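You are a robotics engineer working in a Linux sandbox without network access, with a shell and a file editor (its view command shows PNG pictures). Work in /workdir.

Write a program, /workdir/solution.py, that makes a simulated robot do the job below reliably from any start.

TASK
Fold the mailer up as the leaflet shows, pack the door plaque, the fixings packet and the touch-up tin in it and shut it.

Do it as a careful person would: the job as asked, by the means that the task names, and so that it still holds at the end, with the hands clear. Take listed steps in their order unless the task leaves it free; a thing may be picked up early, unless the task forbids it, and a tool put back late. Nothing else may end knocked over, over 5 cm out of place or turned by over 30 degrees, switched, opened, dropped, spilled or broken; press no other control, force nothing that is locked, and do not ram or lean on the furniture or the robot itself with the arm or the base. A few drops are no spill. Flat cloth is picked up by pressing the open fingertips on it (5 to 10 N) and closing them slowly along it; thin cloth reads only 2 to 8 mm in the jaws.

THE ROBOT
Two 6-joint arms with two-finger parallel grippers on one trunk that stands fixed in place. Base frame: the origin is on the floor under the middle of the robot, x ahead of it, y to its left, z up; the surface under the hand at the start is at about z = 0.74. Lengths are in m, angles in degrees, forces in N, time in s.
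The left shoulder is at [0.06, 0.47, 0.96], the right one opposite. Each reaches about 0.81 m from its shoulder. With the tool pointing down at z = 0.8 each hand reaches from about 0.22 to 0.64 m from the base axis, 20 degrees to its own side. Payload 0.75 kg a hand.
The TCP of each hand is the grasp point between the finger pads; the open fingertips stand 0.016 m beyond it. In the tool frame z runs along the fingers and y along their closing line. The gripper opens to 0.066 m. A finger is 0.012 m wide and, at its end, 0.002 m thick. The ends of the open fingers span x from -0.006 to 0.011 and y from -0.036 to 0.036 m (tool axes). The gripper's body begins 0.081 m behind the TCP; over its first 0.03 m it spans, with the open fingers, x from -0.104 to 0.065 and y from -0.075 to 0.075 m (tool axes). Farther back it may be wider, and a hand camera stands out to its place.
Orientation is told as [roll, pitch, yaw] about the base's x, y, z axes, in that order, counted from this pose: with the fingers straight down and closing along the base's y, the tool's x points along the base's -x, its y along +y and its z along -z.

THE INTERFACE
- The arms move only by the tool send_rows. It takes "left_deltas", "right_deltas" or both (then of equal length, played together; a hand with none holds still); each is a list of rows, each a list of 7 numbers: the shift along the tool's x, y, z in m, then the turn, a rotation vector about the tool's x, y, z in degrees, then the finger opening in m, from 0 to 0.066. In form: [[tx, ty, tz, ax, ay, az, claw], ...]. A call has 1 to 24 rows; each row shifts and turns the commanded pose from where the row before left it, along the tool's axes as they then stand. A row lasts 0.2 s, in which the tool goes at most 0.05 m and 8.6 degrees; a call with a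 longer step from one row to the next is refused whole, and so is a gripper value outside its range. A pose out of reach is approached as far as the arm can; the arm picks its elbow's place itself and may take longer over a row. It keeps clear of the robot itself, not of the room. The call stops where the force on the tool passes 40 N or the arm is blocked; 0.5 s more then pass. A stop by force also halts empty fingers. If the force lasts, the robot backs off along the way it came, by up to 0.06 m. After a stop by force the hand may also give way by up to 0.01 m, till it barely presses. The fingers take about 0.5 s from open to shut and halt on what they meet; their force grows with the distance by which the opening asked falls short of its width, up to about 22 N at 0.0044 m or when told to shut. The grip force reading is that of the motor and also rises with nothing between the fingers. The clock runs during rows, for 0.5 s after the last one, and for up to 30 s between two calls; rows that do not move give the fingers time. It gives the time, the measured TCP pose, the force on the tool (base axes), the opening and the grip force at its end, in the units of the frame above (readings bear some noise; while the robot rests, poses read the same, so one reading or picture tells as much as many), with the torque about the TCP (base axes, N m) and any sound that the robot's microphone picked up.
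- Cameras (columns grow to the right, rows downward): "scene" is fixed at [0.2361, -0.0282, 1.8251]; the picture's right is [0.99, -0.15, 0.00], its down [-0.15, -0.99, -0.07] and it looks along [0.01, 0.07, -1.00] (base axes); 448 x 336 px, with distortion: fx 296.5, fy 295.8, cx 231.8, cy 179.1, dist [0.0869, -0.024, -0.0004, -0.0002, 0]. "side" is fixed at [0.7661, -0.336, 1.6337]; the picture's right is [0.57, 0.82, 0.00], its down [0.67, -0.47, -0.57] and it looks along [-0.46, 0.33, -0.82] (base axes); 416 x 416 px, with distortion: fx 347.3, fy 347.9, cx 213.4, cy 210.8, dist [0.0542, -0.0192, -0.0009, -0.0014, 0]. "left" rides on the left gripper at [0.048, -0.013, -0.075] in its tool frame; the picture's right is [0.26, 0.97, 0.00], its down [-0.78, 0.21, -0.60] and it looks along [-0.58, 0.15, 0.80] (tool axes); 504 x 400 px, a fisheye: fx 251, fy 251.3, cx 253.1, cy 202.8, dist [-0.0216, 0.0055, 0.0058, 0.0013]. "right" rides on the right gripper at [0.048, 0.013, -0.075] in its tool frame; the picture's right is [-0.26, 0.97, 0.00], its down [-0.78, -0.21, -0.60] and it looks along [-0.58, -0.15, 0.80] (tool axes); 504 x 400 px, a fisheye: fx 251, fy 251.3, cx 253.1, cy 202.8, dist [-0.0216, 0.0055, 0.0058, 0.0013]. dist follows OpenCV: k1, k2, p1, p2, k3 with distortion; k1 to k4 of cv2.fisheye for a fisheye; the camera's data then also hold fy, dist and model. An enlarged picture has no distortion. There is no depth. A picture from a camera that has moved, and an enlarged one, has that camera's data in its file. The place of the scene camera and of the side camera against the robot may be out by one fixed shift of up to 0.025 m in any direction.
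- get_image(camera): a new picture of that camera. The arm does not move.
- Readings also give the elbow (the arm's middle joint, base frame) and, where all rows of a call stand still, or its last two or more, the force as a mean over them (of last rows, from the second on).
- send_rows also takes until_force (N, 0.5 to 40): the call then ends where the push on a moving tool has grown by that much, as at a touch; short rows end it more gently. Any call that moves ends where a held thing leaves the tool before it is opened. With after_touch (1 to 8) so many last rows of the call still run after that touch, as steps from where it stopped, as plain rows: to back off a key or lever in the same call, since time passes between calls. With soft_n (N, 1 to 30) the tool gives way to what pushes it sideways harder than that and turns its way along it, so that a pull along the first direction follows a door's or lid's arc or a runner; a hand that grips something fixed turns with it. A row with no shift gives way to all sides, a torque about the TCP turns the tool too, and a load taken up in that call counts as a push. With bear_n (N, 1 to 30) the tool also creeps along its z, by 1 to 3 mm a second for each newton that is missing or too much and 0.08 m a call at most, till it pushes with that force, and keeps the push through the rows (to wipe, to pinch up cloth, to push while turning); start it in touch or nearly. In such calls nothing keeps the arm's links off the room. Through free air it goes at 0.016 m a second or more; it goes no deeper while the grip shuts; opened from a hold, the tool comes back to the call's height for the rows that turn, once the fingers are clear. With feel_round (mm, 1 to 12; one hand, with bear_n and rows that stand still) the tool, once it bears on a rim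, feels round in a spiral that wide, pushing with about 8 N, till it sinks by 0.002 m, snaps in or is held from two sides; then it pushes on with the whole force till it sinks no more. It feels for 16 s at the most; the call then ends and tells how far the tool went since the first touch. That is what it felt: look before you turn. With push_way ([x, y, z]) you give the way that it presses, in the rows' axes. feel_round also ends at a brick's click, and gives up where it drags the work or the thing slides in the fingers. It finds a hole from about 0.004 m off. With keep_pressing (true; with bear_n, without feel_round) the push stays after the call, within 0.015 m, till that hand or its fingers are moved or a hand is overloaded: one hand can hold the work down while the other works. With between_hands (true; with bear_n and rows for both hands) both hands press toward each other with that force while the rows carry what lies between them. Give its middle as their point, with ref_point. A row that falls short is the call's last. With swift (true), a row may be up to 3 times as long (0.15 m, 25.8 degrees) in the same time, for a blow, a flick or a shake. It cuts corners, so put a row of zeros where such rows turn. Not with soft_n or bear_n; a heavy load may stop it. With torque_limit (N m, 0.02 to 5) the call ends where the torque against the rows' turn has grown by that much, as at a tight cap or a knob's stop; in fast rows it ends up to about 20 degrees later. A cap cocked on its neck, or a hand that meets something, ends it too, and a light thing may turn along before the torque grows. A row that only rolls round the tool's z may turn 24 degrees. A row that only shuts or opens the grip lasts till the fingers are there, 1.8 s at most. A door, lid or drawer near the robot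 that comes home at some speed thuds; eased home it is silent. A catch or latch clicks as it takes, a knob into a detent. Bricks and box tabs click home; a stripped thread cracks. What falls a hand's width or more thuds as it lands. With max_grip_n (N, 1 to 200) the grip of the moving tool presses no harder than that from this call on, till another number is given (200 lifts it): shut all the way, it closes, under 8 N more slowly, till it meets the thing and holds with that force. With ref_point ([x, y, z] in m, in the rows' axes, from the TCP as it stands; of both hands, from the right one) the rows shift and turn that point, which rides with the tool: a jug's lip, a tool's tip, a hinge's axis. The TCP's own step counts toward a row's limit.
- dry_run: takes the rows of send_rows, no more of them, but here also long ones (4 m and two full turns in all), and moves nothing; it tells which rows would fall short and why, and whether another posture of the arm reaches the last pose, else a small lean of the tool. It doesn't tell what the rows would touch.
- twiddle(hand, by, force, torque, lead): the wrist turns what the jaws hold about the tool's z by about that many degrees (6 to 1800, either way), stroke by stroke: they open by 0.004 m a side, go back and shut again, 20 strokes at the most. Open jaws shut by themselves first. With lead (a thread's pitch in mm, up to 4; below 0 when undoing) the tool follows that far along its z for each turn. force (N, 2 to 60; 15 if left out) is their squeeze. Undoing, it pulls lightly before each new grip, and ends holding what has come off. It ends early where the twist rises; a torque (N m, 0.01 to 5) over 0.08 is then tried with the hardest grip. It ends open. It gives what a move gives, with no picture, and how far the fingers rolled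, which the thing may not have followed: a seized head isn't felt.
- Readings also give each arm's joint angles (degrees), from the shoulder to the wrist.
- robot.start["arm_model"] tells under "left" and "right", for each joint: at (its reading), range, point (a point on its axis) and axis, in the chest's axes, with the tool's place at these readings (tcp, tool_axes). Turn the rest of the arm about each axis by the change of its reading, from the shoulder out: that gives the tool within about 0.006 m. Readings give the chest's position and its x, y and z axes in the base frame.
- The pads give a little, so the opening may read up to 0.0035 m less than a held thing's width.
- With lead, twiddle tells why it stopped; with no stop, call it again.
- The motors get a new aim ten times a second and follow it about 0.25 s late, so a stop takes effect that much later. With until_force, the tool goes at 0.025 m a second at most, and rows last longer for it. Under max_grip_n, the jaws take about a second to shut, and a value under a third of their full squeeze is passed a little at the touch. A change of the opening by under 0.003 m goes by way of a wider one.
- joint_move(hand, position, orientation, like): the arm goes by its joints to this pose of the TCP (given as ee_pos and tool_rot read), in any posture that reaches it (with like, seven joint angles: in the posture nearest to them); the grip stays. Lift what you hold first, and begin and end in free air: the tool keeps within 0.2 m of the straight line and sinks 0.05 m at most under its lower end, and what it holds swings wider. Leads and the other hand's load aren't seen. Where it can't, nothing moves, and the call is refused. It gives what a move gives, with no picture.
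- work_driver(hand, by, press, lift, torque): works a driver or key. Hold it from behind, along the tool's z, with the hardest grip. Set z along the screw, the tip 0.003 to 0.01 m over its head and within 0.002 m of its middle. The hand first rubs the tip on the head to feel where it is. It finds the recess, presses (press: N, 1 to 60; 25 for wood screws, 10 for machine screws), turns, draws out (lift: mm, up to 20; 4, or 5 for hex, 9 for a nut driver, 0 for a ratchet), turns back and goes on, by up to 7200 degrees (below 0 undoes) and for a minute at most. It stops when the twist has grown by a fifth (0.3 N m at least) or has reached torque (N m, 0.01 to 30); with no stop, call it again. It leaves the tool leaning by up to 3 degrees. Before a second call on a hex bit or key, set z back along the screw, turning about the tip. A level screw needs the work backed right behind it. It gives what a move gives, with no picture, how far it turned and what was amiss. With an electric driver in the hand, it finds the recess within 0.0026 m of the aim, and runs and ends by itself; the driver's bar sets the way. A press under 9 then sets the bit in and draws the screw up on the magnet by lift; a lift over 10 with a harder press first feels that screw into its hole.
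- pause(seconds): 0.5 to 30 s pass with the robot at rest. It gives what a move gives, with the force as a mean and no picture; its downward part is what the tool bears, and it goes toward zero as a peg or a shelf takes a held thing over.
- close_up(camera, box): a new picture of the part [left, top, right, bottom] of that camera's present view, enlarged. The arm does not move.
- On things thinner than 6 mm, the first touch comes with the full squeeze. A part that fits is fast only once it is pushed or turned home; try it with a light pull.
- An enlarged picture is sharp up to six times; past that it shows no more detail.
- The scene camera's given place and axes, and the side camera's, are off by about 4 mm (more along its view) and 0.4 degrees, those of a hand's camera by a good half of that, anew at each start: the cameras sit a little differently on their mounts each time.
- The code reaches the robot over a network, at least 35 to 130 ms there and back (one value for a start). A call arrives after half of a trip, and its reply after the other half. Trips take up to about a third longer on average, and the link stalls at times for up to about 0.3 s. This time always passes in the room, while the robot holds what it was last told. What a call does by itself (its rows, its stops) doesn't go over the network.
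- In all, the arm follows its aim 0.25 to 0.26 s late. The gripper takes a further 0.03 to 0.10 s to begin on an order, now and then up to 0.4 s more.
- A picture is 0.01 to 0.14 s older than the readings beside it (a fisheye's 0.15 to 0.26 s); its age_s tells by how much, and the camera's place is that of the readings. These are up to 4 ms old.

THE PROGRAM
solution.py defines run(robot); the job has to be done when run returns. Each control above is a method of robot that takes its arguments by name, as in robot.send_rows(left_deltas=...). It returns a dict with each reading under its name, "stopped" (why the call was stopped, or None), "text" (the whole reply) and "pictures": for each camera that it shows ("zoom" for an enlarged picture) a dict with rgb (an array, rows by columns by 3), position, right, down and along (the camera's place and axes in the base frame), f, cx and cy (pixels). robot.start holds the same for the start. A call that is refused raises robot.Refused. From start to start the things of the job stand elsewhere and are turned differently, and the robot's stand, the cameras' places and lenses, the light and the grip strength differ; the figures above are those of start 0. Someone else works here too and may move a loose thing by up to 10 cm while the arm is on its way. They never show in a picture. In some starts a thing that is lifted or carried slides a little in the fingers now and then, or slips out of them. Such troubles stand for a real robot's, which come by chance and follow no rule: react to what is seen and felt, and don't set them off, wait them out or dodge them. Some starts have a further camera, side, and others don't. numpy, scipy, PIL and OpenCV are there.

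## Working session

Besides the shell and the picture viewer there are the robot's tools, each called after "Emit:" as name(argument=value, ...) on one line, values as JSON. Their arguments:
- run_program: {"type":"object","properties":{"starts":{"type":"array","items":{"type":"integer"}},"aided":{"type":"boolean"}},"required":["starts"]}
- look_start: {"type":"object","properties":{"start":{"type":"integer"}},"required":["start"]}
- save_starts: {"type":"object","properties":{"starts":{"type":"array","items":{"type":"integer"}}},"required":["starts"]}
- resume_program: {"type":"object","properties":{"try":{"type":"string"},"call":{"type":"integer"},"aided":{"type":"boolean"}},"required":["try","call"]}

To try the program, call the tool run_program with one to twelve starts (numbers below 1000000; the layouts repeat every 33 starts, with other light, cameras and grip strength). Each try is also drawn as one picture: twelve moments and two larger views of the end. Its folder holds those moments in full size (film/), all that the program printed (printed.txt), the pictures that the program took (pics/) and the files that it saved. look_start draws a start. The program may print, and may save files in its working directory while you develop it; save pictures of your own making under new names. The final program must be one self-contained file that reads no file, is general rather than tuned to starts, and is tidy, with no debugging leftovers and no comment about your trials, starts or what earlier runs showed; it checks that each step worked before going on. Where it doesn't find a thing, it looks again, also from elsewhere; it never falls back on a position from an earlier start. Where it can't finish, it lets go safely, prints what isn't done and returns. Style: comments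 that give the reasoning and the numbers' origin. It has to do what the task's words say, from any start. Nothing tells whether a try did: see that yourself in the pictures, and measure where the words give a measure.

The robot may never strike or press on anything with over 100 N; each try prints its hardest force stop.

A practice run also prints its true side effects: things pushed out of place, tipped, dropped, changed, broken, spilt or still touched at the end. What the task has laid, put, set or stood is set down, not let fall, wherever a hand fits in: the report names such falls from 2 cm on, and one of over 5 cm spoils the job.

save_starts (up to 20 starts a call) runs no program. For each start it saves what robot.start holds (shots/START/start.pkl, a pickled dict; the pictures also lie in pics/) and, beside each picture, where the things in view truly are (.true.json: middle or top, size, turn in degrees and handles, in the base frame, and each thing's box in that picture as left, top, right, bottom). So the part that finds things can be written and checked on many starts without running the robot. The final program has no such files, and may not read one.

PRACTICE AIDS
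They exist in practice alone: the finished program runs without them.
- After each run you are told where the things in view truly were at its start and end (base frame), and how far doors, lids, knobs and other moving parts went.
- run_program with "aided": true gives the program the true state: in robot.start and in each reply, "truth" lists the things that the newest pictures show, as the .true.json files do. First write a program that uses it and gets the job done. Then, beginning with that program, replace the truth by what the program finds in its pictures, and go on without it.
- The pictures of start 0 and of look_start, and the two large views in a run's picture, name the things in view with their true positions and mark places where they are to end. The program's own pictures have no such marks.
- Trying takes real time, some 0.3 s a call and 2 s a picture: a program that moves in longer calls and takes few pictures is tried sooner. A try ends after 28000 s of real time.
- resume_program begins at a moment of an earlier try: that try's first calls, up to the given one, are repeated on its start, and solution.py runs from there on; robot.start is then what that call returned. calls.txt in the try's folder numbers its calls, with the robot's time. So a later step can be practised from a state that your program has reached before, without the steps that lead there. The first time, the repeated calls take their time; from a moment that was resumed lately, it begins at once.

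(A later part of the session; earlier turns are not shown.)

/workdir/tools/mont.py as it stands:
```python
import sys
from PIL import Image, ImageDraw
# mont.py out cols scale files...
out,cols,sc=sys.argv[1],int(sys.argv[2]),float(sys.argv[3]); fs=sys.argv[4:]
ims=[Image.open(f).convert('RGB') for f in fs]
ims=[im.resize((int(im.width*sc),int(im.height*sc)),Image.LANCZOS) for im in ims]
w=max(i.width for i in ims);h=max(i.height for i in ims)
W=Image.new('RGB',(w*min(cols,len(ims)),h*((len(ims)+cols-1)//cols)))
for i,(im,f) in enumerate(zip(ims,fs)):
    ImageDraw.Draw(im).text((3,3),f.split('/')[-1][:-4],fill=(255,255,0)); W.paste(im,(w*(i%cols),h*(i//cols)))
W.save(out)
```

```bash
cd /workdir; cat vis.py vis2.py lib0.py chk.py dry.py; cat /tmp/d6.py
```

```text
import numpy as np, cv2
from scipy.spatial.transform import Rotation as Rot
from lib0 import project
def rot(v): return cv2.Rodrigues(np.asarray(v,float))[0]
T=1.5
def _panels():
    P={}
    def sym(h): return h+[(-x,y) for x,y in h[::-1]]
    notch=[(11*np.cos(a),-118.7+11*np.sin(a)) for a in np.radians([90,67,45,22,0])]
    # name: parent, pivot, axis, outline
    P['floor']=(None,None,None,sym([(93.3,-54),(93.3,54)]))
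    P['front']=('floor',(0,-54),(-1,0),sym(notch[1:]+[(89.9,-118.7),(89.9,-54)]))
    P['back']=('floor',(0,54),(1,0),sym([(89.9,54),(89.9,118.9)]))
    P['lid']=('back',(0,118.9),(1,0),sym([(82,118.9),(82,223.6)]))
    P['tuck']=('lid',(0,223.6),(1,0),sym([(77,223.6)]+[(55+22*np.cos(a),260+22*np.sin(a)) for a in np.radians([0,22,45,67,90])]))
    ear=[(89.9,57.2),(135.5,57.2),(139,61),(139,100.4),(114.5,114.7),(89.9,116)]
    for s,n in((1,'R'),(-1,'L')):
        def add(name,parent,x,poly): P[name+n]=(parent,(s*x,0),(0,-s),[(s*a,b) for a,b in poly])
        add('outer','floor',93.3,[(93.3,-54),(98,-55),(158.3,-55),(158.3,55),(98,55),(93.3,54)])
        add('top','outer'+n,158.3,[(158.3,-50.5),(165.2,-50.5),(165.2,50.5),(158.3,50.5)])
        h=[(165.2,-50),(226.8,-48),(226.8,-39),(230.2,-36.5),(230.2,-20),(226.8,-17.5)]
        add('inner','top'+n,165.2,h+[(a,-b) for a,b in h[::-1]])
        add('earB','back',89.9,ear); add('earF','front',89.9,[(a,-b) for a,b in ear])
        add('wing','lid',82,[(82,122),(90,122.3),(96.5,124.8),(109.3,132.6),(118.6,141),(128.3,152.5),(137.3,165.4),(137.3,196.5),(82,217)])
    out={}
    for k,(pa,pv,ax,poly) in P.items():
        poly=np.array(poly,float)
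        if cv2.contourArea(poly.astype(np.float32),True)<0: poly=poly[::-1]
        out[k]=dict(parent=pa,poly=poly,pivot=None if pv is None else np.array([*pv,0.]),axis=None if ax is None else np.array([*ax,0.]))
    return out
PANELS=_panels()
def _samples(step=5):
    for k,p in PANELS.items():
        pts=[];tan=[];free=[]
        for a,b in zip(p['poly'],np.roll(p['poly'],-1,0)):
            L=np.linalg.norm(b-a); t=(b-a)/L; n=np.array([t[1],-t[0]]); m=max(1,int(L/step))
            if L<4: continue
            for i in range(m):
                q=a+t*L*(i+.5)/m
                pts.append([*q,0]); tan.append([*t,0])
                free.append(not any(cv2.pointPolygonTest(o['poly'].astype(np.float32),tuple(map(float,q+.6*n)),False)>0 for j,o in PANELS.items() if j!=k))
        if k=='floor':
            for sx in(1,-1):
                for sy in(1,-1):
                    for d in(-7.5,-2.5,2.5,7.5):
                        for e in(1,-1): pts.append([sx*86.4+e*2.5,sy*28.2+d,0]); tan.append([0,-e,0]); free.append(True)
                    for e in(1,-1): pts.append([sx*86.4,sy*28.2+e*11.4,0]); tan.append([e,0,0]); free.append(True)
        p['pts'],p['tan'],p['free']=np.array(pts),np.array(tan),np.array(free)
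_samples()
def fold(ang):
    """4x4 placement of each panel in the box frame (mm) for hinge angles in degrees"""
    F={}
    for k,p in PANELS.items():
        M=np.eye(4)
        if p['parent']:
            R=rot(p['axis']*np.radians(ang.get(k,0))); M[:3,:3]=R; M[:3,3]=p['pivot']-R@p['pivot']; M=F[p['parent']]@M
        F[k]=M
    return F
FLAT=np.vstack([p['pts'][p['free']] for p in PANELS.values()])+[0,0,T]
FLATN=np.cross(np.vstack([p['tan'][p['free']] for p in PANELS.values()]),[0,0,1])
def sample(img,uv):
    uv=np.asarray(uv,np.float32); sh=uv.shape[:-1]; uv=uv.reshape(-1,2); n=len(uv)
    pad=(-n)%1000; uv=np.vstack([uv,np.zeros((pad,2),np.float32)]).reshape(-1,1000,2)
    return cv2.remap(img,uv,None,cv2.INTER_LINEAR,borderMode=cv2.BORDER_CONSTANT,borderValue=float('nan')).reshape(-1)[:n].reshape(sh)
def classes(rgb):
    """+1 card, -1 coloured background, 0 dark"""
    f=cv2.GaussianBlur(rgb.astype(np.float32),(0,0),1)+4; lo=f.min(2); 
    top=np.percentile(lo,97); white=np.median(f[lo>.85*top],0)
    g=f/white; sat=1-g.min(2)/g.max(2)
    S=np.zeros(lo.shape,np.float32); S[(sat>.25)&(g.max(2)>.2)]=-1; S[(sat<.18)&(g.min(2)>.55)]=1
    return S,g
def moved(c,w,t,about):
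    R=rot(w); d=dict(c)
    for k in('right','down','along'): d[k]=R@c[k]
    d['position']=about+R@(c['position']-about)+t
    return d
def fit_cam(c,o,Rb,about,coarse=True):
    """true camera pose from the flat blank; turn about `about` and shift"""
    S,g=classes(c['rgb']); W=lambda P:o+P@Rb.T/1000
    x=np.zeros(6)
    if coarse:
        Sb=cv2.GaussianBlur(S,(0,0),2); Pi,Po=W(FLAT[::3]-6*FLATN[::3]),W(FLAT[::3]+6*FLATN[::3]); PP=np.vstack([Pi,Po]); sg=np.r_[np.ones(len(Pi)),-np.ones(len(Po))]
        G=np.radians(np.arange(-8,8.1,2)); best=-1e9
        for w in np.stack(np.meshgrid(G,G,G),-1).reshape(-1,3):
            s=np.nansum(sample(Sb,project(moved(c,w,0,about),PP))*sg)
            if s>best: best,x[:3]=s,w
    I=np.ascontiguousarray(cv2.GaussianBlur(g.min(2),(0,0),.7)).astype(np.float32)
    P=W(FLAT); N=FLATN@Rb.T; sig=np.array([.1,.1,.1,.02,.02,.02])
    for r in(16,12,8,6,4,3,3):
        cc=moved(c,x[:3],x[3:],about); uv=project(cc,P); t=project(cc,P+np.cross([0,0,1],N)*.001)-uv
        n=np.stack([t[:,1],-t[:,0]],1); n/=np.linalg.norm(n,axis=1,keepdims=True); n*=np.sign(np.sum(n*(project(cc,P+N*.001)-uv),1))[:,None]
        d=np.arange(-r-2,r+2.1,.5); pr=sample(I,uv[:,None]+d[None,:,None]*n[:,None])
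        gr=(pr[:,:-4]-pr[:,4:])*(pr[:,:-4]>.55); gr=np.nan_to_num(gr); dd=d[2:-2]
        j=np.argmax(gr*np.exp(-.5*(dd/r)**2)*(np.abs(dd)<=r),1); j=np.clip(j,1,len(dd)-2); i=np.arange(len(j))
        a,b_,e=gr[i,j-1],gr[i,j],gr[i,j+1]; off=dd[j]+.5*np.clip(.5*(a-e)/np.minimum(a-2*b_+e,-1e-6),-1,1)
        ok=(b_>.15)&np.isfinite(pr).all(1)&((P-cc['position'])@cc['along']>0)
        if ok.sum()<12: return None
        tg=uv+off[:,None]*n
        for it in range(4):
            f=lambda x:np.sum((project(moved(c,x[:3],x[3:],about),P[ok])-tg[ok])*n[ok],1)
            r0=f(x); J=np.stack([(f(x+1e-5*e)-r0)/1e-5 for e in np.eye(6)],1); w=1/(1+(r0/max(.6,r/6))**2)**2
            H=J.T@(J*w[:,None])+np.diag(1/sig**2); x=x-np.linalg.solve(H,J.T@(w*r0)+x/sig**2)
    return dict(x=x,n=int((np.abs(r0)<1).sum()),rms=float(np.sqrt(np.sum(w*r0**2)/w.sum())),cov=np.linalg.inv(H),cam=moved(c,x[:3],x[3:],about),res=r0,ok=ok)
def draw(c,o,Rb,ang={},sc=1,col=(255,0,0)):
    im=cv2.resize(c['rgb'],None,fx=sc,fy=sc,interpolation=cv2.INTER_CUBIC); F=fold(ang)
    for k,p in PANELS.items():
        P=(p['pts']+[0,0,T])@F[k][:3,:3].T+F[k][:3,3]
        for u in (project(c,o+P@Rb.T/1000)+.5)*sc-.5:
            if np.all(np.abs(u)<5000): cv2.circle(im,tuple(np.round(u).astype(int).tolist()),1,col,-1)
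    return im
from core import *
from vis import PANELS, fold, FLAT, FLATN, sample, classes, T, draw

def finger_edges(gap):
    P, along = [], []
    for s in (1, -1):
        a, b = np.array([7.74, 0, 16.3]), np.array([-1.69, 0, 16.3])
        for p, q, ts in ((a, b, np.linspace(.2, .8, 6)), (b, np.array([-17.95, 4.27, -30]), np.linspace(.06, .8, 10)),
                         (np.array([14.47, 14.4, -15]), a + [0, 2.14, 0], np.linspace(.2, .92, 10))):
            P += [((p + (q - p) * t) / 1000 + [0, gap / 2, 0]) * [1, s, 1] for t in ts]
            along += [unit(q - p) * [s, 1, s]] * len(ts)
    return np.array(P), np.array(along)

def gauss_newton(f, x, prior, scale, rounds=3):
    for _ in range(rounds):
        r = f(x)
        J = np.stack([(f(x + 1e-5 * e) - r) / 1e-5 for e in np.eye(len(x))], 1)
        w = 1 / (1 + (r / scale) ** 2) ** 2
        H = J.T @ (J * w[:, None])
        x = x - np.linalg.solve(H + np.diag(prior ** -2.), J.T @ (w * r) + x / prior ** 2)
    return x, r, H

def fit_mount(c, gap):
    I = cv2.GaussianBlur(np.minimum(c["rgb"][..., 0], 150).astype(np.float32), (0, 0), .6)
    P, along = finger_edges(gap)
    x = np.zeros(6)
    for r in (20, 12, 8, 5, 3, 2, 2):
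        cc = nudged(c, x, c["position"])
        uv = project(cc, P)
        t = project(cc, P + along * 1e-4) - uv
        n = t[:, ::-1] * [-1, 1] / np.linalg.norm(t, axis=1, keepdims=True)
        d = np.arange(-r - 1.5, r + 1.6, .25)
        prof = sample(I, uv[:, None] + d[:, None] * n[:, None])
        rise = prof[:, 12:] - prof[:, :-12]
        target, ok = uv + d[6:-6][rise.argmax(1)][:, None] * n, rise.max(1) > 15
        x, res, H = gauss_newton(lambda x: np.sum((project(nudged(c, x, c["position"]), P) - target) * n, 1)[ok],
                                 x, 3 * Arm.PRIOR[11:], max(.5, r / 5))
    return x, H, np.sum(np.abs(res) < .7) / len(P)

def cam_axes(c):
    return np.stack([c["right"], c["down"], c["along"]], 1)

def sqrt_info(H, floor):
    C = np.linalg.inv(H + np.eye(len(H))) + np.diag(floor ** 2)
    return np.linalg.cholesky(np.linalg.inv(C)).T

def fit_arm(arm, views, mount, box_o, box_R):
    """views: (q, camera in tool axes, fitted camera in the world, point it was fitted about, information)"""
    def residuals(th):
        out = [th / Arm.PRIOR, mount[1] @ (th[11:] - mount[0])]
        for q, c_tool, seen, about, W in views:
            c = arm.camera(c_tool, q, th)
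            Q = cam_axes(seen) @ cam_axes(c).T
            r = W @ np.r_[rotvec(Q), seen["position"] - about - Q @ (c["position"] - about)]
            out.append(r / (1 + r @ r / 25) ** .4)
        return np.concatenate(out)
    s = least_squares(residuals, arm.th, x_scale=Arm.PRIOR)
    return s.x, np.linalg.norm(s.fun[23:].reshape(-1, 6), axis=1)
import numpy as np, time
from scipy.spatial.transform import Rotation as Rot
np.set_printoptions(precision=4,suppress=True,linewidth=200)
R0=np.diag([-1.,1,-1])
def rpy2R(a): return Rot.from_euler('xyz',a,degrees=True).as_matrix()@R0
def R2rpy(R): return Rot.from_matrix(R@R0).as_euler('xyz',degrees=True)
class Bot:
    def __init__(s,robot):
        s.r=robot; s.last=robot.start
        s.cmd={h:[np.array(s.last[h+'_ee_pos']),rpy2R(s.last[h+'_tool_rot']),min(.066,s.last[h+'_opening'])] for h in('left','right')}
    def meas(s,h): return np.array(s.last[h+'_ee_pos']),rpy2R(s.last[h+'_tool_rot'])
    def path(s,h,wps,step=.03,ang=7):
        p,R,g=s.cmd[h]; out=[]
        for w in wps:
            p2=p if w[0] is None else np.array(w[0],float); R2=R if w[1] is None else w[1]; g2=g if len(w)<3 or w[2] is None else w[2]
            rv=Rot.from_matrix(R.T@R2).as_rotvec()
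            n=int(max(1,np.ceil(np.linalg.norm(p2-p)/step),np.ceil(np.degrees(np.linalg.norm(rv))/ang)))
            for i in range(1,n+1): out.append((p+(p2-p)*i/n,R@Rot.from_rotvec(rv*i/n).as_matrix(),g2))
            p,R,g=p2,R2,g2
        return out
    def go(s,left=None,right=None,step=.03,ang=7,**kw):
        P={h:s.path(h,w,step,ang) for h,w in(('left',left),('right',right)) if w}
        n=max(map(len,P.values()))
        for h in P: P[h]+= [P[h][-1]]*(n-len(P[h]))
        for k in range(0,n,24):
            a={}
            for h in P:
                p,R,g=s.cmd[h]; rows=[]
                for p2,R2,g2 in P[h][k:k+24]:
                    rows.append([*map(float,R.T@(p2-p)),*map(float,Rot.from_matrix(R.T@R2).as_rotvec(degrees=True)),float(g2)]); p,R,g=p2,R2,g2
                a[h+'_deltas']=rows; s.cmd[h]=[p,R,g]
            s.last=s.r.send_rows(**a,**kw)
            if s.last['stopped']:
                print('STOP',s.last['stopped'])
                if 'measured one' in s.last['stopped']:
                    for h in s.cmd: s.cmd[h][:2]=s.meas(h)
                break
        return s.last
    def show(s,tag=''):
        for h in('left','right'):
            p,R=s.meas(h); c=s.cmd[h]
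            print(tag,h,'t',s.last['time'],'p',p,'err mm',((p-c[0])*1000).round(1),'rot err',Rot.from_matrix(R@c[1].T).as_rotvec(degrees=True).round(1),'F',s.last[h+'_wrist_force'],'open',s.last[h+'_opening'])
import cv2
def project(c,P):
    P=np.atleast_2d(P)-c['position']; x=P@c['right'];y=P@c['down'];z=P@c['along']
    m=c.get('model'); fy=c.get('fy',c['f'])
    if m=='fisheye':
        r=np.hypot(x,y)+1e-12; th=np.arctan2(r,z); k=c['dist']
        d=th*(1+k[0]*th**2+k[1]*th**4+k[2]*th**6+k[3]*th**8); u,v=d*x/r,d*y/r
    else:
        u,v=x/z,y/z
        if m=='radial':
            k1,k2,p1,p2,k3=c['dist']; r2=u*u+v*v; s=1+k1*r2+k2*r2**2+k3*r2**3
            u,v=u*s+2*p1*u*v+p2*(r2+2*u*u),v*s+p1*(r2+2*v*v)+2*p2*u*v
    return np.stack([c['f']*u+c['cx'],fy*v+c['cy']],1)
def zoom(robot,cam,c,P,half):
    u,v=project(c,P)[0]; H,W=c['rgb'].shape[:2]
    hw=half; hh=half*H/W
    u=min(max(u,hw),W-hw); v=min(max(v,hh),H-hh)
    return robot.close_up(camera=cam,box=[int(u-hw),int(v-hh),int(u+hw),int(v+hh)])
def frame(z,y):
    z=np.array(z,float);z/=np.linalg.norm(z); y=np.array(y,float);y-=z*(y@z);y/=np.linalg.norm(y)
    return np.stack([np.cross(y,z),y,z],1)
def truth(r):
    return {t['name']:t for t in r.get('truth',[])}
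def angs(r):
    T=truth(r); o=[]
    for n in sorted(T):
        if 'now' in T[n] and abs(T[n]['now'])>.4: o.append(f"{''.join(w[0] if w in('left','right','front','back') and len(n.split())>3 else w[:5] for w in n.split()[1:])}={T[n]['now']}")
    m=T.get('mailer',{})
    return f"{m.get('centre')} {m.get('yaw')} t{m.get('tilt')} "+' '.join(o)
class MF:
    def __init__(s,r):
        m=truth(r)['mailer']; s.o=np.array([*m['centre'][:2],.740]); s.R=Rot.from_euler('z',m['yaw'],degrees=True).as_matrix()
    def p(s,x,y,z): return s.o+s.R@np.array([x,y,z])/1000
    def inv(s,p): return s.R.T@(p-s.o)*1000
    def pose(s,tip,z,y,g=0,finger=0):
        R=s.R@frame(z,y)
        return (s.p(*tip)-R@np.array([0,finger*g/2,.016]),R,g)
    def tip(s,b,h,finger=0):
        p,R=b.meas(h); return s.inv(p+R@np.array([0,finger*b.last[h+'_opening']/2,.016])).round(1)
"""offline reach / clearance checks"""
import os; os.environ['OPENBLAS_NUM_THREADS']='1'
from dev import *
from scipy.spatial import cKDTree
def boxpts(x,y,z,d=5):
    g=[np.linspace(a,b,max(2,int((b-a)/d)+1)) for a,b in(x,y,z)]
    P=np.stack(np.meshgrid(*g),-1).reshape(-1,3)
    on=np.any([(P[:,i]==g[i][0])|(P[:,i]==g[i][-1]) for i in range(3)],0); return P[on]
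def finger():
    P=[]
    for h in np.r_[0:30:2,30:85:4]:
        w=np.interp(h,[0,46,60,85],[4.7,19.5,27,27]); cx=np.interp(h,[0,46],[3,1.5])
        yi=np.interp(h,[0,60,85],[0,6,6]); yo=np.interp(h,[0,47,55,85],[2.1,24,25.5,25.5]); wo=np.interp(h,[0,31,60,85],[4.7,12,20,20])
        for t in np.linspace(-1,1,7): P+=[[cx+t*w,yi,16.3-h],[cx+t*wo,yo,16.3-h]]
        for s in(1,-1):
            for t in(.33,.66): P.append([cx+s*(w+(wo-w)*t),yi+(yo-yi)*t,16.3-h])
    return np.array(P)
FING=finger()
def BODY(h):
    s=-1 if h=='left' else 1
    return np.vstack([boxpts((-20,20),(-73,73),(-105,-72),7),boxpts((42,65),(s*13-14,s*13+14),(-95,-64),7),boxpts((20,55),(-10,10),(-120,-95),9),
      boxpts((-104,-55),(-23,23),(-135,-84),8),boxpts((-60,-20),(-20,20),(-150,-110),9),boxpts((-30,30),(-38,38),(-200,-105),10)])
BODYS={h:BODY(h) for h in HANDS}
def handpts(h,p,R,g):
    F=FING+[0,g*500,0]; return p+np.vstack([F,F*[1,-1,1],BODYS[h]])@R.T/1000
TIPMASK=np.r_[FING[:,2]>12,FING[:,2]>12,np.zeros(len(BODYS['left']),bool)]
DM={}
for k,p in PANELS.items():
    lo=p['poly'].min(0)-40; n=((p['poly'].max(0)+40-lo)*2).astype(int); im=np.full(n[::-1],255,np.uint8); cv2.fillPoly(im,[np.round((p['poly']-lo)*2).astype(np.int32)],0)
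    DM[k]=(lo,n-1,cv2.distanceTransform(im,cv2.DIST_L2,5)/2)
FC={}
def paneldist(P,ang):
    """P in box frame mm -> {panel: clearance of each point}"""
    out={}; key=tuple(sorted(ang.items()))
    if key not in FC: FC[key]=fold(ang)
    if ang.get('nose'): P=(P-[0,-54,1.5])@rot([np.radians(ang['nose']),0,0])+[0,-54,1.5]
    if ang.get('pitch'): P=(P-[0,54,1.5])@rot([-np.radians(ang['pitch']),0,0])+[0,54,1.5]
    for k,M in FC[key].items():
        Q=(P-([0,0,1.5]+M[:3,3]))@M[:3,:3]; lo,n,D=DM[k]; i=np.clip((Q[:,:2]-lo)*2+.5,0,n).astype(int)
        out[k]=np.hypot(D[i[:,1],i[:,0]],np.maximum(np.abs(Q[:,2])-1.5,0))
    return out
START=pickle.load(open('/workdir/shots/27/start.pkl','rb'))
ARMS={h:Arm(h,START) for h in HANDS}
def check(box,ang,tag='',near=8,q0=None,**poses):
    s=f'{tag:10s}'; P={}
    for h,(p,R,g,*_) in poses.items():
        a=ARMS[h]; q=a.q
        p0,R0,_=a.fk(q); dr=rotvec(R0.T@R)
        for t in np.linspace(0,1,8)[1:]:
            if q is not None: q=a.ik(p0+(p-p0)*t,R0@rot(dr*t),q)
        s+=f' {h[0].upper()}:'+('NOIK' if q is None else str(np.degrees(q).round().astype(int).tolist()).replace(' ','')+('LIM' if np.any(q<a.limits[:,0]+.05)|np.any(q>a.limits[:,1]-.05) else ''))
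        W=handpts(h,p,R,g); P[h]=(W-box.o)@box.R*1000
        s+=f' lowbody{P[h][2*len(FING):,2].min():.0f}'
        for k,d in paneldist(P[h],ang).items():
            m=d[~TIPMASK].min()
            if m<near and not (k=='floor' and m>3): s+=f' {k}={m:.0f}'
    if len(P)==2: s+=f' | hands {cKDTree(P["left"]).query(P["right"])[0].min():.0f}'
    print(s); return P
def picture(scenes,out='/workdir/view/a.png',sc=.9):
    rows=[]
    for P,ang in scenes:
        ims=[]
        for u,v,o in(((1,0,0),(0,1,0),(270,290)),((1,0,0),(0,0,1),(270,400)),((0,1,0),(0,0,1),(240,400))):
            im=np.full((int(440*sc),int(540*sc),3),255,np.uint8); pr=lambda Q:(np.stack([Q@u+o[0],o[1]-Q@v],1)*sc).astype(int)
            for h,c in(('left',(200,120,0)),('right',(0,120,230))):
                for x,y in pr(P[h]) if h in P else []: cv2.circle(im,(int(x),int(y)),1,c,-1)
            for k,M in fold(ang).items():
                Q=np.c_[PANELS[k]['poly'],np.zeros(len(PANELS[k]['poly']))]@M[:3,:3].T+M[:3,3]+[0,0,1.5]; cv2.polylines(im,[pr(Q).astype(np.int32)],True,(0,0,0),1,cv2.LINE_AA)
            ims.append(im)
        rows.append(np.hstack(ims))
    cv2.imwrite(out,np.vstack(rows))
def ori(lean,az,roll):
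    """tool z, y: leaning toward az; roll=0: fingers close along the level line across the lean, camera up; 90: closing in the lean's plane"""
    z=tilt(lean,az); a=np.radians(az); y0=np.array([np.sin(a),-np.cos(a),0]); return z,rot(z*np.radians(roll))@y0
def solve(h,p,R):
    a=ARMS[h]; best=None
    for q0 in (a.q,a.q+[0,.3,0,.8,-.5,0],a.q+[0,.3,0,-.8,-.5,0]):
        q=a.ik(p,R,q0)
        if q is None: continue
        q=(q+np.pi)%(2*np.pi)-np.pi
        if q[4]<0: q=q+[0,0,0,np.pi,-2*q[4],np.pi]; q=(q+np.pi)%(2*np.pi)-np.pi
        return q
HGT=np.r_[16.3-FING[:,2],16.3-FING[:,2]]
def margins(box,h,pose,angs,others=(),skip=()):
    p,R,g=pose[:3]; W=handpts(h,p,R,g); P=(W-box.o)@box.R*1000; n=2*len(FING); m={}
    m['table']=P[n:,2].min()-6; m['ftable']=((P[:n,2]-min(P[:n][HGT<3,2].min(),3))/np.maximum(HGT,1))[HGT>10].min()*100
    m['stand']=np.maximum(W[:,0]-.21,W[:,2]-.85).min()*1000
    far=np.r_[HGT>14,np.ones(len(P)-n,bool)]; w=np.r_[np.clip(50/np.maximum(HGT,1),1,3),np.ones(len(P)-n)]
    for ang in angs:
        for k,d in paneldist(P[far],ang).items():
            if k not in skip: m[k]=min(m.get(k,99),((d-(0 if True else 2))*w[far]).min())
    for O in others: m['hand']=min(m.get('hand',99),O.query(P)[0].min()-8)
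    return m,P
def jm(h,pose):
    q=solve(h,*pose[:2]); a=ARMS[h]
    if q is None: return {'ik':-99},None
    d=np.degrees(q); lim=np.degrees(a.limits)
    return {'shoulder':(66-d[1])*2,'elbow':d[2]-35,'wrist':min(d[4]-10,120-d[4])*2,'roll':165-abs(d[5]),'fore':150-abs(d[3])},d
def best(box,h,tip,angs,g=0,finger=0,others=(),skip=(),leans=range(0,65,10),azs=range(0,360,15),rolls=range(0,360,30),top=4,cond=None):
    out=[]; trees=[cKDTree(O) for O in others]
    for l in leans:
        for az in (azs if l else list(azs)[:1]):
            for r in rolls:
                z,y=ori(l,az,r)
                if cond and not cond(z,y): continue
                pose=box.pose(tip,z,y,g,finger); W=handpts(h,*pose[:3])
                if W[2*len(FING):,2].min()<TABLE+.005 or np.maximum(W[:,0]-.205,W[:,2]-.845).min()<0: continue
                m,P=margins(box,h,pose,angs,trees,skip); out.append([min(m.values()),l,az,r,m,pose])
    out.sort(key=lambda o:-o[0]); res=[]
    for o in out:
        if len(res)>=top and o[0]<res[top-1][0]: break
        j,q=jm(h,o[5]); o[4].update(j); o[0]=min(o[4].values()); res.append(o+[q]); res.sort(key=lambda o:-o[0])
    for o in res[:top]: print(f'  {h} {tip} lean {o[1]} az {o[2]} roll {o[3]}:',' '.join(f'{k}={v:.0f}' for k,v in sorted(o[4].items(),key=lambda kv:kv[1])[:4]),None if o[6] is None else o[6].round().astype(int).tolist())
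    return res
def pts(box,h,pose): return (handpts(h,*pose[:3])-box.o)@box.R*1000
def report(box,h,pose,angs,tag='',others=(),skip=()):
    m,P=margins(box,h,pose,angs,[cKDTree(O) for O in others],skip); j,q=jm(h,pose); m.update(j)
    print(tag,h,' '.join(f'{k}={v:.0f}' for k,v in sorted(m.items(),key=lambda kv:kv[1])[:5]),None if q is None else q.round().astype(int).tolist()); return P

def search(box,h,tip,angs,g=0,finger=0,others=(),skip=(),lean=(0,80),az=(-180,180),roll=(0,360),n=500,top=2,tag=''):
    """random search, then local refinement; tip may be a function of a vector in [0,1]^2"""
    rs=np.random.RandomState(0); trees=[cKDTree(O) for O in others]; lo,hi=np.array([lean,az,roll,(0,1),(0,1)],float).T; T=tip if callable(tip) else lambda u:tip
    def f(x,floor=-1e9):
        pose=box.pose(T(x[3:]),*ori(*x[:3]),g,finger); m,P=margins(box,h,pose,angs,trees,skip); q=None
        if min(m.values())>floor: j,q=jm(h,pose); m.update(j)
        v=np.array(list(m.values()),float); return v.min()+.05*np.minimum(v,15).mean(),x,m,q
    C=[]
    for i in range(n): C.append(f(lo+(hi-lo)*rs.rand(5),0 if i>20 else -1e9)); 
    C=sorted([c for c in C if c[3] is not None],key=lambda c:-c[0])[:top+2]; R=[]
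    for c in C:
        for i in range(90):
            d=f(np.clip(c[1]+rs.randn(5)*[5,8,12,.25,.25]*(1-i/110),lo,hi),c[0]-1)
            if d[3] is not None and d[0]>c[0]: c=d
        R.append(c)
    for v,x,m,q in sorted(R,key=lambda c:-c[0])[:top]: print(f'{tag} {h} {np.round(T(x[3:])).astype(int).tolist()} ori{tuple(np.round(x[:3]).astype(int).tolist())}:',' '.join(f'{k}={v:.0f}' for k,v in sorted(m.items(),key=lambda kv:kv[1])[:4]),q.round().astype(int).tolist(),flush=True)
"""dry run of stages: clearances along every move"""
import sys; sys.path.insert(0,'/workdir')
import chk, har, stages, inspect
from chk import *
def run(names,box,ang,start=None,thr=5,pic=None):
    s=har.S(); s.box=box; s.ang=dict(ang); s.skip=(); B=s.B=Body(type('R',(),dict(start=START,pause=lambda *a,**k:None,get_image=lambda *a,**k:None))())
    B.take=lambda r:r; B.settle=lambda *a,**k:True; s.dry=True
    for h,pose in (start(s) if start else {}).items():
        a=B.arm[h]; a.goal_q=a.q=solve(h,*pose[:2]); a.grip=pose[2]
    def send(plan,**o):
        worst={}; n=len(next(iter(plan.values())))
        for i in range(n):
            P={}; M={}
            for h in plan: B.arm[h].goal_q,B.arm[h].grip,B.arm[h].push=plan[h][i]; B.arm[h].q=plan[h][i][0]
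            for h,a in B.arm.items():
                pose=(*a.goal,a.grip)
                if h in plan:
                    m,P[h]=margins(s.box,h,pose,[s.ang],skip=('floor',)+tuple(s.skip)); d=np.degrees(a.goal_q); m.pop('ftable')
                    m.update(shoulder=(66-d[1])*2,elbow=d[2]-35,wrist=min(abs(d[4])-8,120-d[4])*2,roll=172-abs(d[5]))
                    M.update({h[0].upper()+k:v for k,v in m.items()})
                else: P[h]=pts(s.box,h,pose)
            M['hands']=cKDTree(P['left']).query(P['right'])[0].min()-8
            for k,v in M.items():
                if v<worst.get(k,(thr,))[0]: worst[k]=(v,i)
        f=[x for x in inspect.stack() if x.filename.endswith('stages.py') and x.function!='<lambda>'][0]
        if worst: print(f'{f.function}:{f.lineno} n={n}',' '.join(f'{k}={v:.0f}@{i}' for k,(v,i) in sorted(worst.items(),key=lambda kv:kv[1])))
        s.P=P; return True
    B.send=send
    for k in('st','see','shot','fix'): setattr(stages,k,lambda *a,**k:None)
    stages.angs=lambda s:s.ang
    sc=[]; stages.snap=lambda s:sc.append((s.P,dict(s.ang)))
    for n in names.split(','): getattr(stages,n)(s)
    if sc: picture(sc[:3],sc=.7)
    return s
import sys; sys.path.insert(0,'/workdir')
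from dry import *
for b in eval(sys.argv[2]):
    print('--',b)
    try: run(sys.argv[1],Box(b[0],b[1],np.radians(b[2])),dict(back=36),lambda s:dict(left=s.box.pose((-110,0,90),tilt(15,180),[-1,0,0]),right=s.box.pose((110,0,90),tilt(15,0),[-1,0,0])))
    except Trouble as e: print(e)
```

View /workdir/start0/pics/000_scene.png

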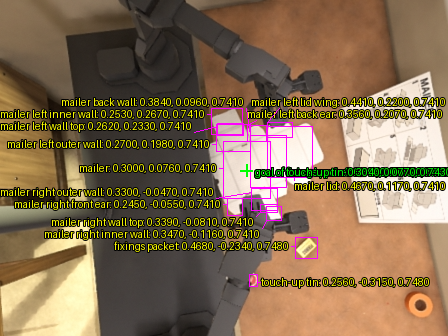

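```bash
cd /workdir; ls runs | tail -20; ls runs/072_start27 runs/072_start27/* | head -60; cat runs/072_start27/printed.txt | tail -40
```

```text
054_start27
055_start27
056_start27
057_start27
058_start27
059_start27
060_start27
061_start27
062_start27
063_start27
064_start27
065_start27
066_start27
067_start27
068_start27
069_start27
070_start27
071_start27
072_start27
073_start27
runs/072_start27/calls.txt
runs/072_start27/ck_palm3.pkl
runs/072_start27/film.png
runs/072_start27/printed.txt
runs/072_start27/solution.py

runs/072_start27:
calls.txt
ck_palm3.pkl
film
film.png
pics
printed.txt
solution.py

runs/072_start27/film:
00_206s.png
01_206s.png
02_208s.png
03_208s.png
04_208s.png
05_208s.png
06_219s.png
07_219s.png
08_219s.png
09_219s.png
10_224s.png
11_224s.png

runs/072_start27/pics:
147_scene.json
147_scene.png
148_side.json
148_side.png
150_zoom.json
150_zoom.png
159_zoom.json
159_zoom.png
moved 211s R[83,35,40]F[-3,2,3] M[1,0,1]+0 t0 back=81.1 earBR=89.8 front=89.5 innerR=116.5 outerR=90.2 topR=61.8
(34, 0) 213s R[82,36,32]F[9,-6,6] M[1,0,1]+0 t0 back=81.1 earBR=89.5 front=89.6 innerR=114 outerR=90 topR=62.4
(26, 0) 215s R[82,42,26]F[7,-3,6] M[0,2,1]+1 t0 back=81.3 earBR=90 front=89.6 innerR=117.2 outerR=90.3 topR=62.5
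(20, 0) 217s R[78,41,22]F[6,-2,6] M[0,2,1]+1 t0 back=81.3 earBR=89.6 front=89.9 innerR=114.4 outerR=90 topR=61.9
(20, 8) 219s R[82,37,18]F[-9,6,14] M[0,2,2]+1 t0 back=81.4 earBR=89.6 front=90 innerR=111.9 outerR=90 topR=67.4
(20, 16) 221s R[82,37,17]F[-9,6,23] M[1,2,2]+1 t0 back=81.7 earBR=89.5 front=90 innerR=108.3 outerR=89.9 topR=71.1
   >> 222.7 ['heard: click, click']
(20, 24) 223s R[82,36,16]F[-13,8,34] M[1,2,2]+0 t0 back=82.3 earBR=89.6 front=90.1 innerR=98.9 outerR=89.6 topR=80.4
   >> 223.8 ['stopped in row 3 (right hand): the force on the tool passed its limit at 46 N (the readings are from after the stop); the commanded pose is now the measured one']
stop 224s R[82,36,16]F[5,-2,1] M[1,2,1]+0 t0 back=82.5 earBR=89.8 front=90.2 innerR=96.7 outerR=89.6 topR=82.6
== palm3 call 121
```

```bash
cd /workdir; python3 tools/mont.py view/a.png 3 1 runs/072_start27/pics/148_side.png runs/072_start27/pics/150_zoom.png runs/072_start27/pics/159_zoom.png; ls runs/061_start27; cat runs/061_start27/printed.txt | tail -20; cat runs/065_start27/printed.txt | tail -12
```

```text
calls.txt
ck_back4.pkl
ck_grip0.pkl
ck_lift1.pkl
ck_turn1.pkl
film
film.png
pics
printed.txt
solution.py
50 93s L[-22,-90,4] R[77,24,135] M[1,-20,43]-1 t50 back=29.6 earBR=1.4 front=49.9 lid=10 wingR=-1.4
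pinched 95s L[-23,-90,4] R[74,27,134] M[0,-18,41]+0 t47 back=33.6 earBR=1.4 front=46.9 lid=9.1 wingR=-1.5
0.0016
off 98s L[-23,-140,91] R[73,25,135] M[-1,-21,42]+0 t47 back=33.6 earBR=1.4 front=46.7 lid=9.1 wingR=-1.5
down 101s L[-23,-141,92] R[73,79,48] M[1,-4,2]+1 t0 back=59.2 earBR=1.3 front=42.2 lid=9.1 wingR=-1.5
held 107s L[37,-28,4] R[74,81,47] M[0,1,1]-0 t0 back=59.4 earBR=1.3 front=39.3 lid=9.1 wingR=-1.5
== lift1 call 58
70 109s L[37,-29,4] R[77,68,52] M[0,-1,1]-0 t0 back=73.8 earBR=1.3 front=39.3 lid=10.5 wingR=1.2
122 112s L[37,-29,4] R[80,21,46] M[0,-1,1]-0 t0 back=126.1 earBR=0.9 front=39.3 lid=-0.4 wingR=-1.3
146 117s L[37,-29,4] R[80,8,33] M[0,-1,1]-0 t0 back=145.4 earBR=-24.1 front=39.3 lid=-33.8 wingR=9.4
rest 124s L[40,-79,103] R[161,87,101] M[0,-1,1]-0 t0 back=76.1 earBR=-8.5 front=39.3 lid=-12.6 wingR=0.8
== back4 call 66
before 125s L[-48,-89,69]F[-5,-11,4] R[164,70,108]F[-6,5,-8] M[0,0,1]+0 t0 back=76.1 earFL=0.9 earFR=0.1 front=39.3 outerL=0
round 127s L[-50,-66,35]F[-6,-11,6] R[164,70,108]F[-5,5,-9] M[0,0,1]+0 t0 back=74.9 earFL=0.9 front=34.9 outerL=0
pinched 129s L[-51,-73,28]F[-7,-12,4] R[164,70,108]F[-5,4,-8] M[0,0,1]+0 t0 back=74.9 earFL=0.9 front=34.9 outerL=0
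0.0
upright 132s L[-55,-71,5]F[1,-3,7] R[164,70,109]F[-4,4,-7] M[-1,-8,28]+0 t29 back=73.8 earFL=0.9 front=29.1 outerL=0.8
== grip0 call 72
carried 137s L[-64,-67,5] R[178,8,110] M[-12,-3,27]-24 t28 back=68.8 earBR=-8.5 front=27.5
== turn1 call 75
  File "solution.py", line 3, in run
    def run(robot): play(robot,[back5,lidup],(61,"lift1"))
                    ~~~~^^^^^^^^^^^^^^^^^^^^^^^^^^^^^^^^^^
  File "/workdir/har.py", line 24, in play
    f(s); save(s,f.__name__)
    ~^^^
  File "/workdir/stages.py", line 211, in lidup
    B.move(right=[D(w,l,0) for w,l in zip(np.linspace(w0+4,94,6),np.linspace(l0+4,32,6))]+[None]*10); p('bent')
    ~~~~~~^^^^^^^^^^^^^^^^^^^^^^^^^^^^^^^^^^^^^^^^^^^^^^^^^^^^^^^^^^^^^^^^^^^^^^^^^^^^^^^^^^^^^^^^^^
  File "/workdir/core.py", line 230, in move
    raise Trouble(f"the {h} hand cannot reach {np.round(p + dp * k / n, 3)} {q if q is None else np.degrees(q).round()}")
core.Trouble: the right hand cannot reach [ 0.42 -0.12  0.83] [ 44.  30. 127. 176.  43. -39.]
```

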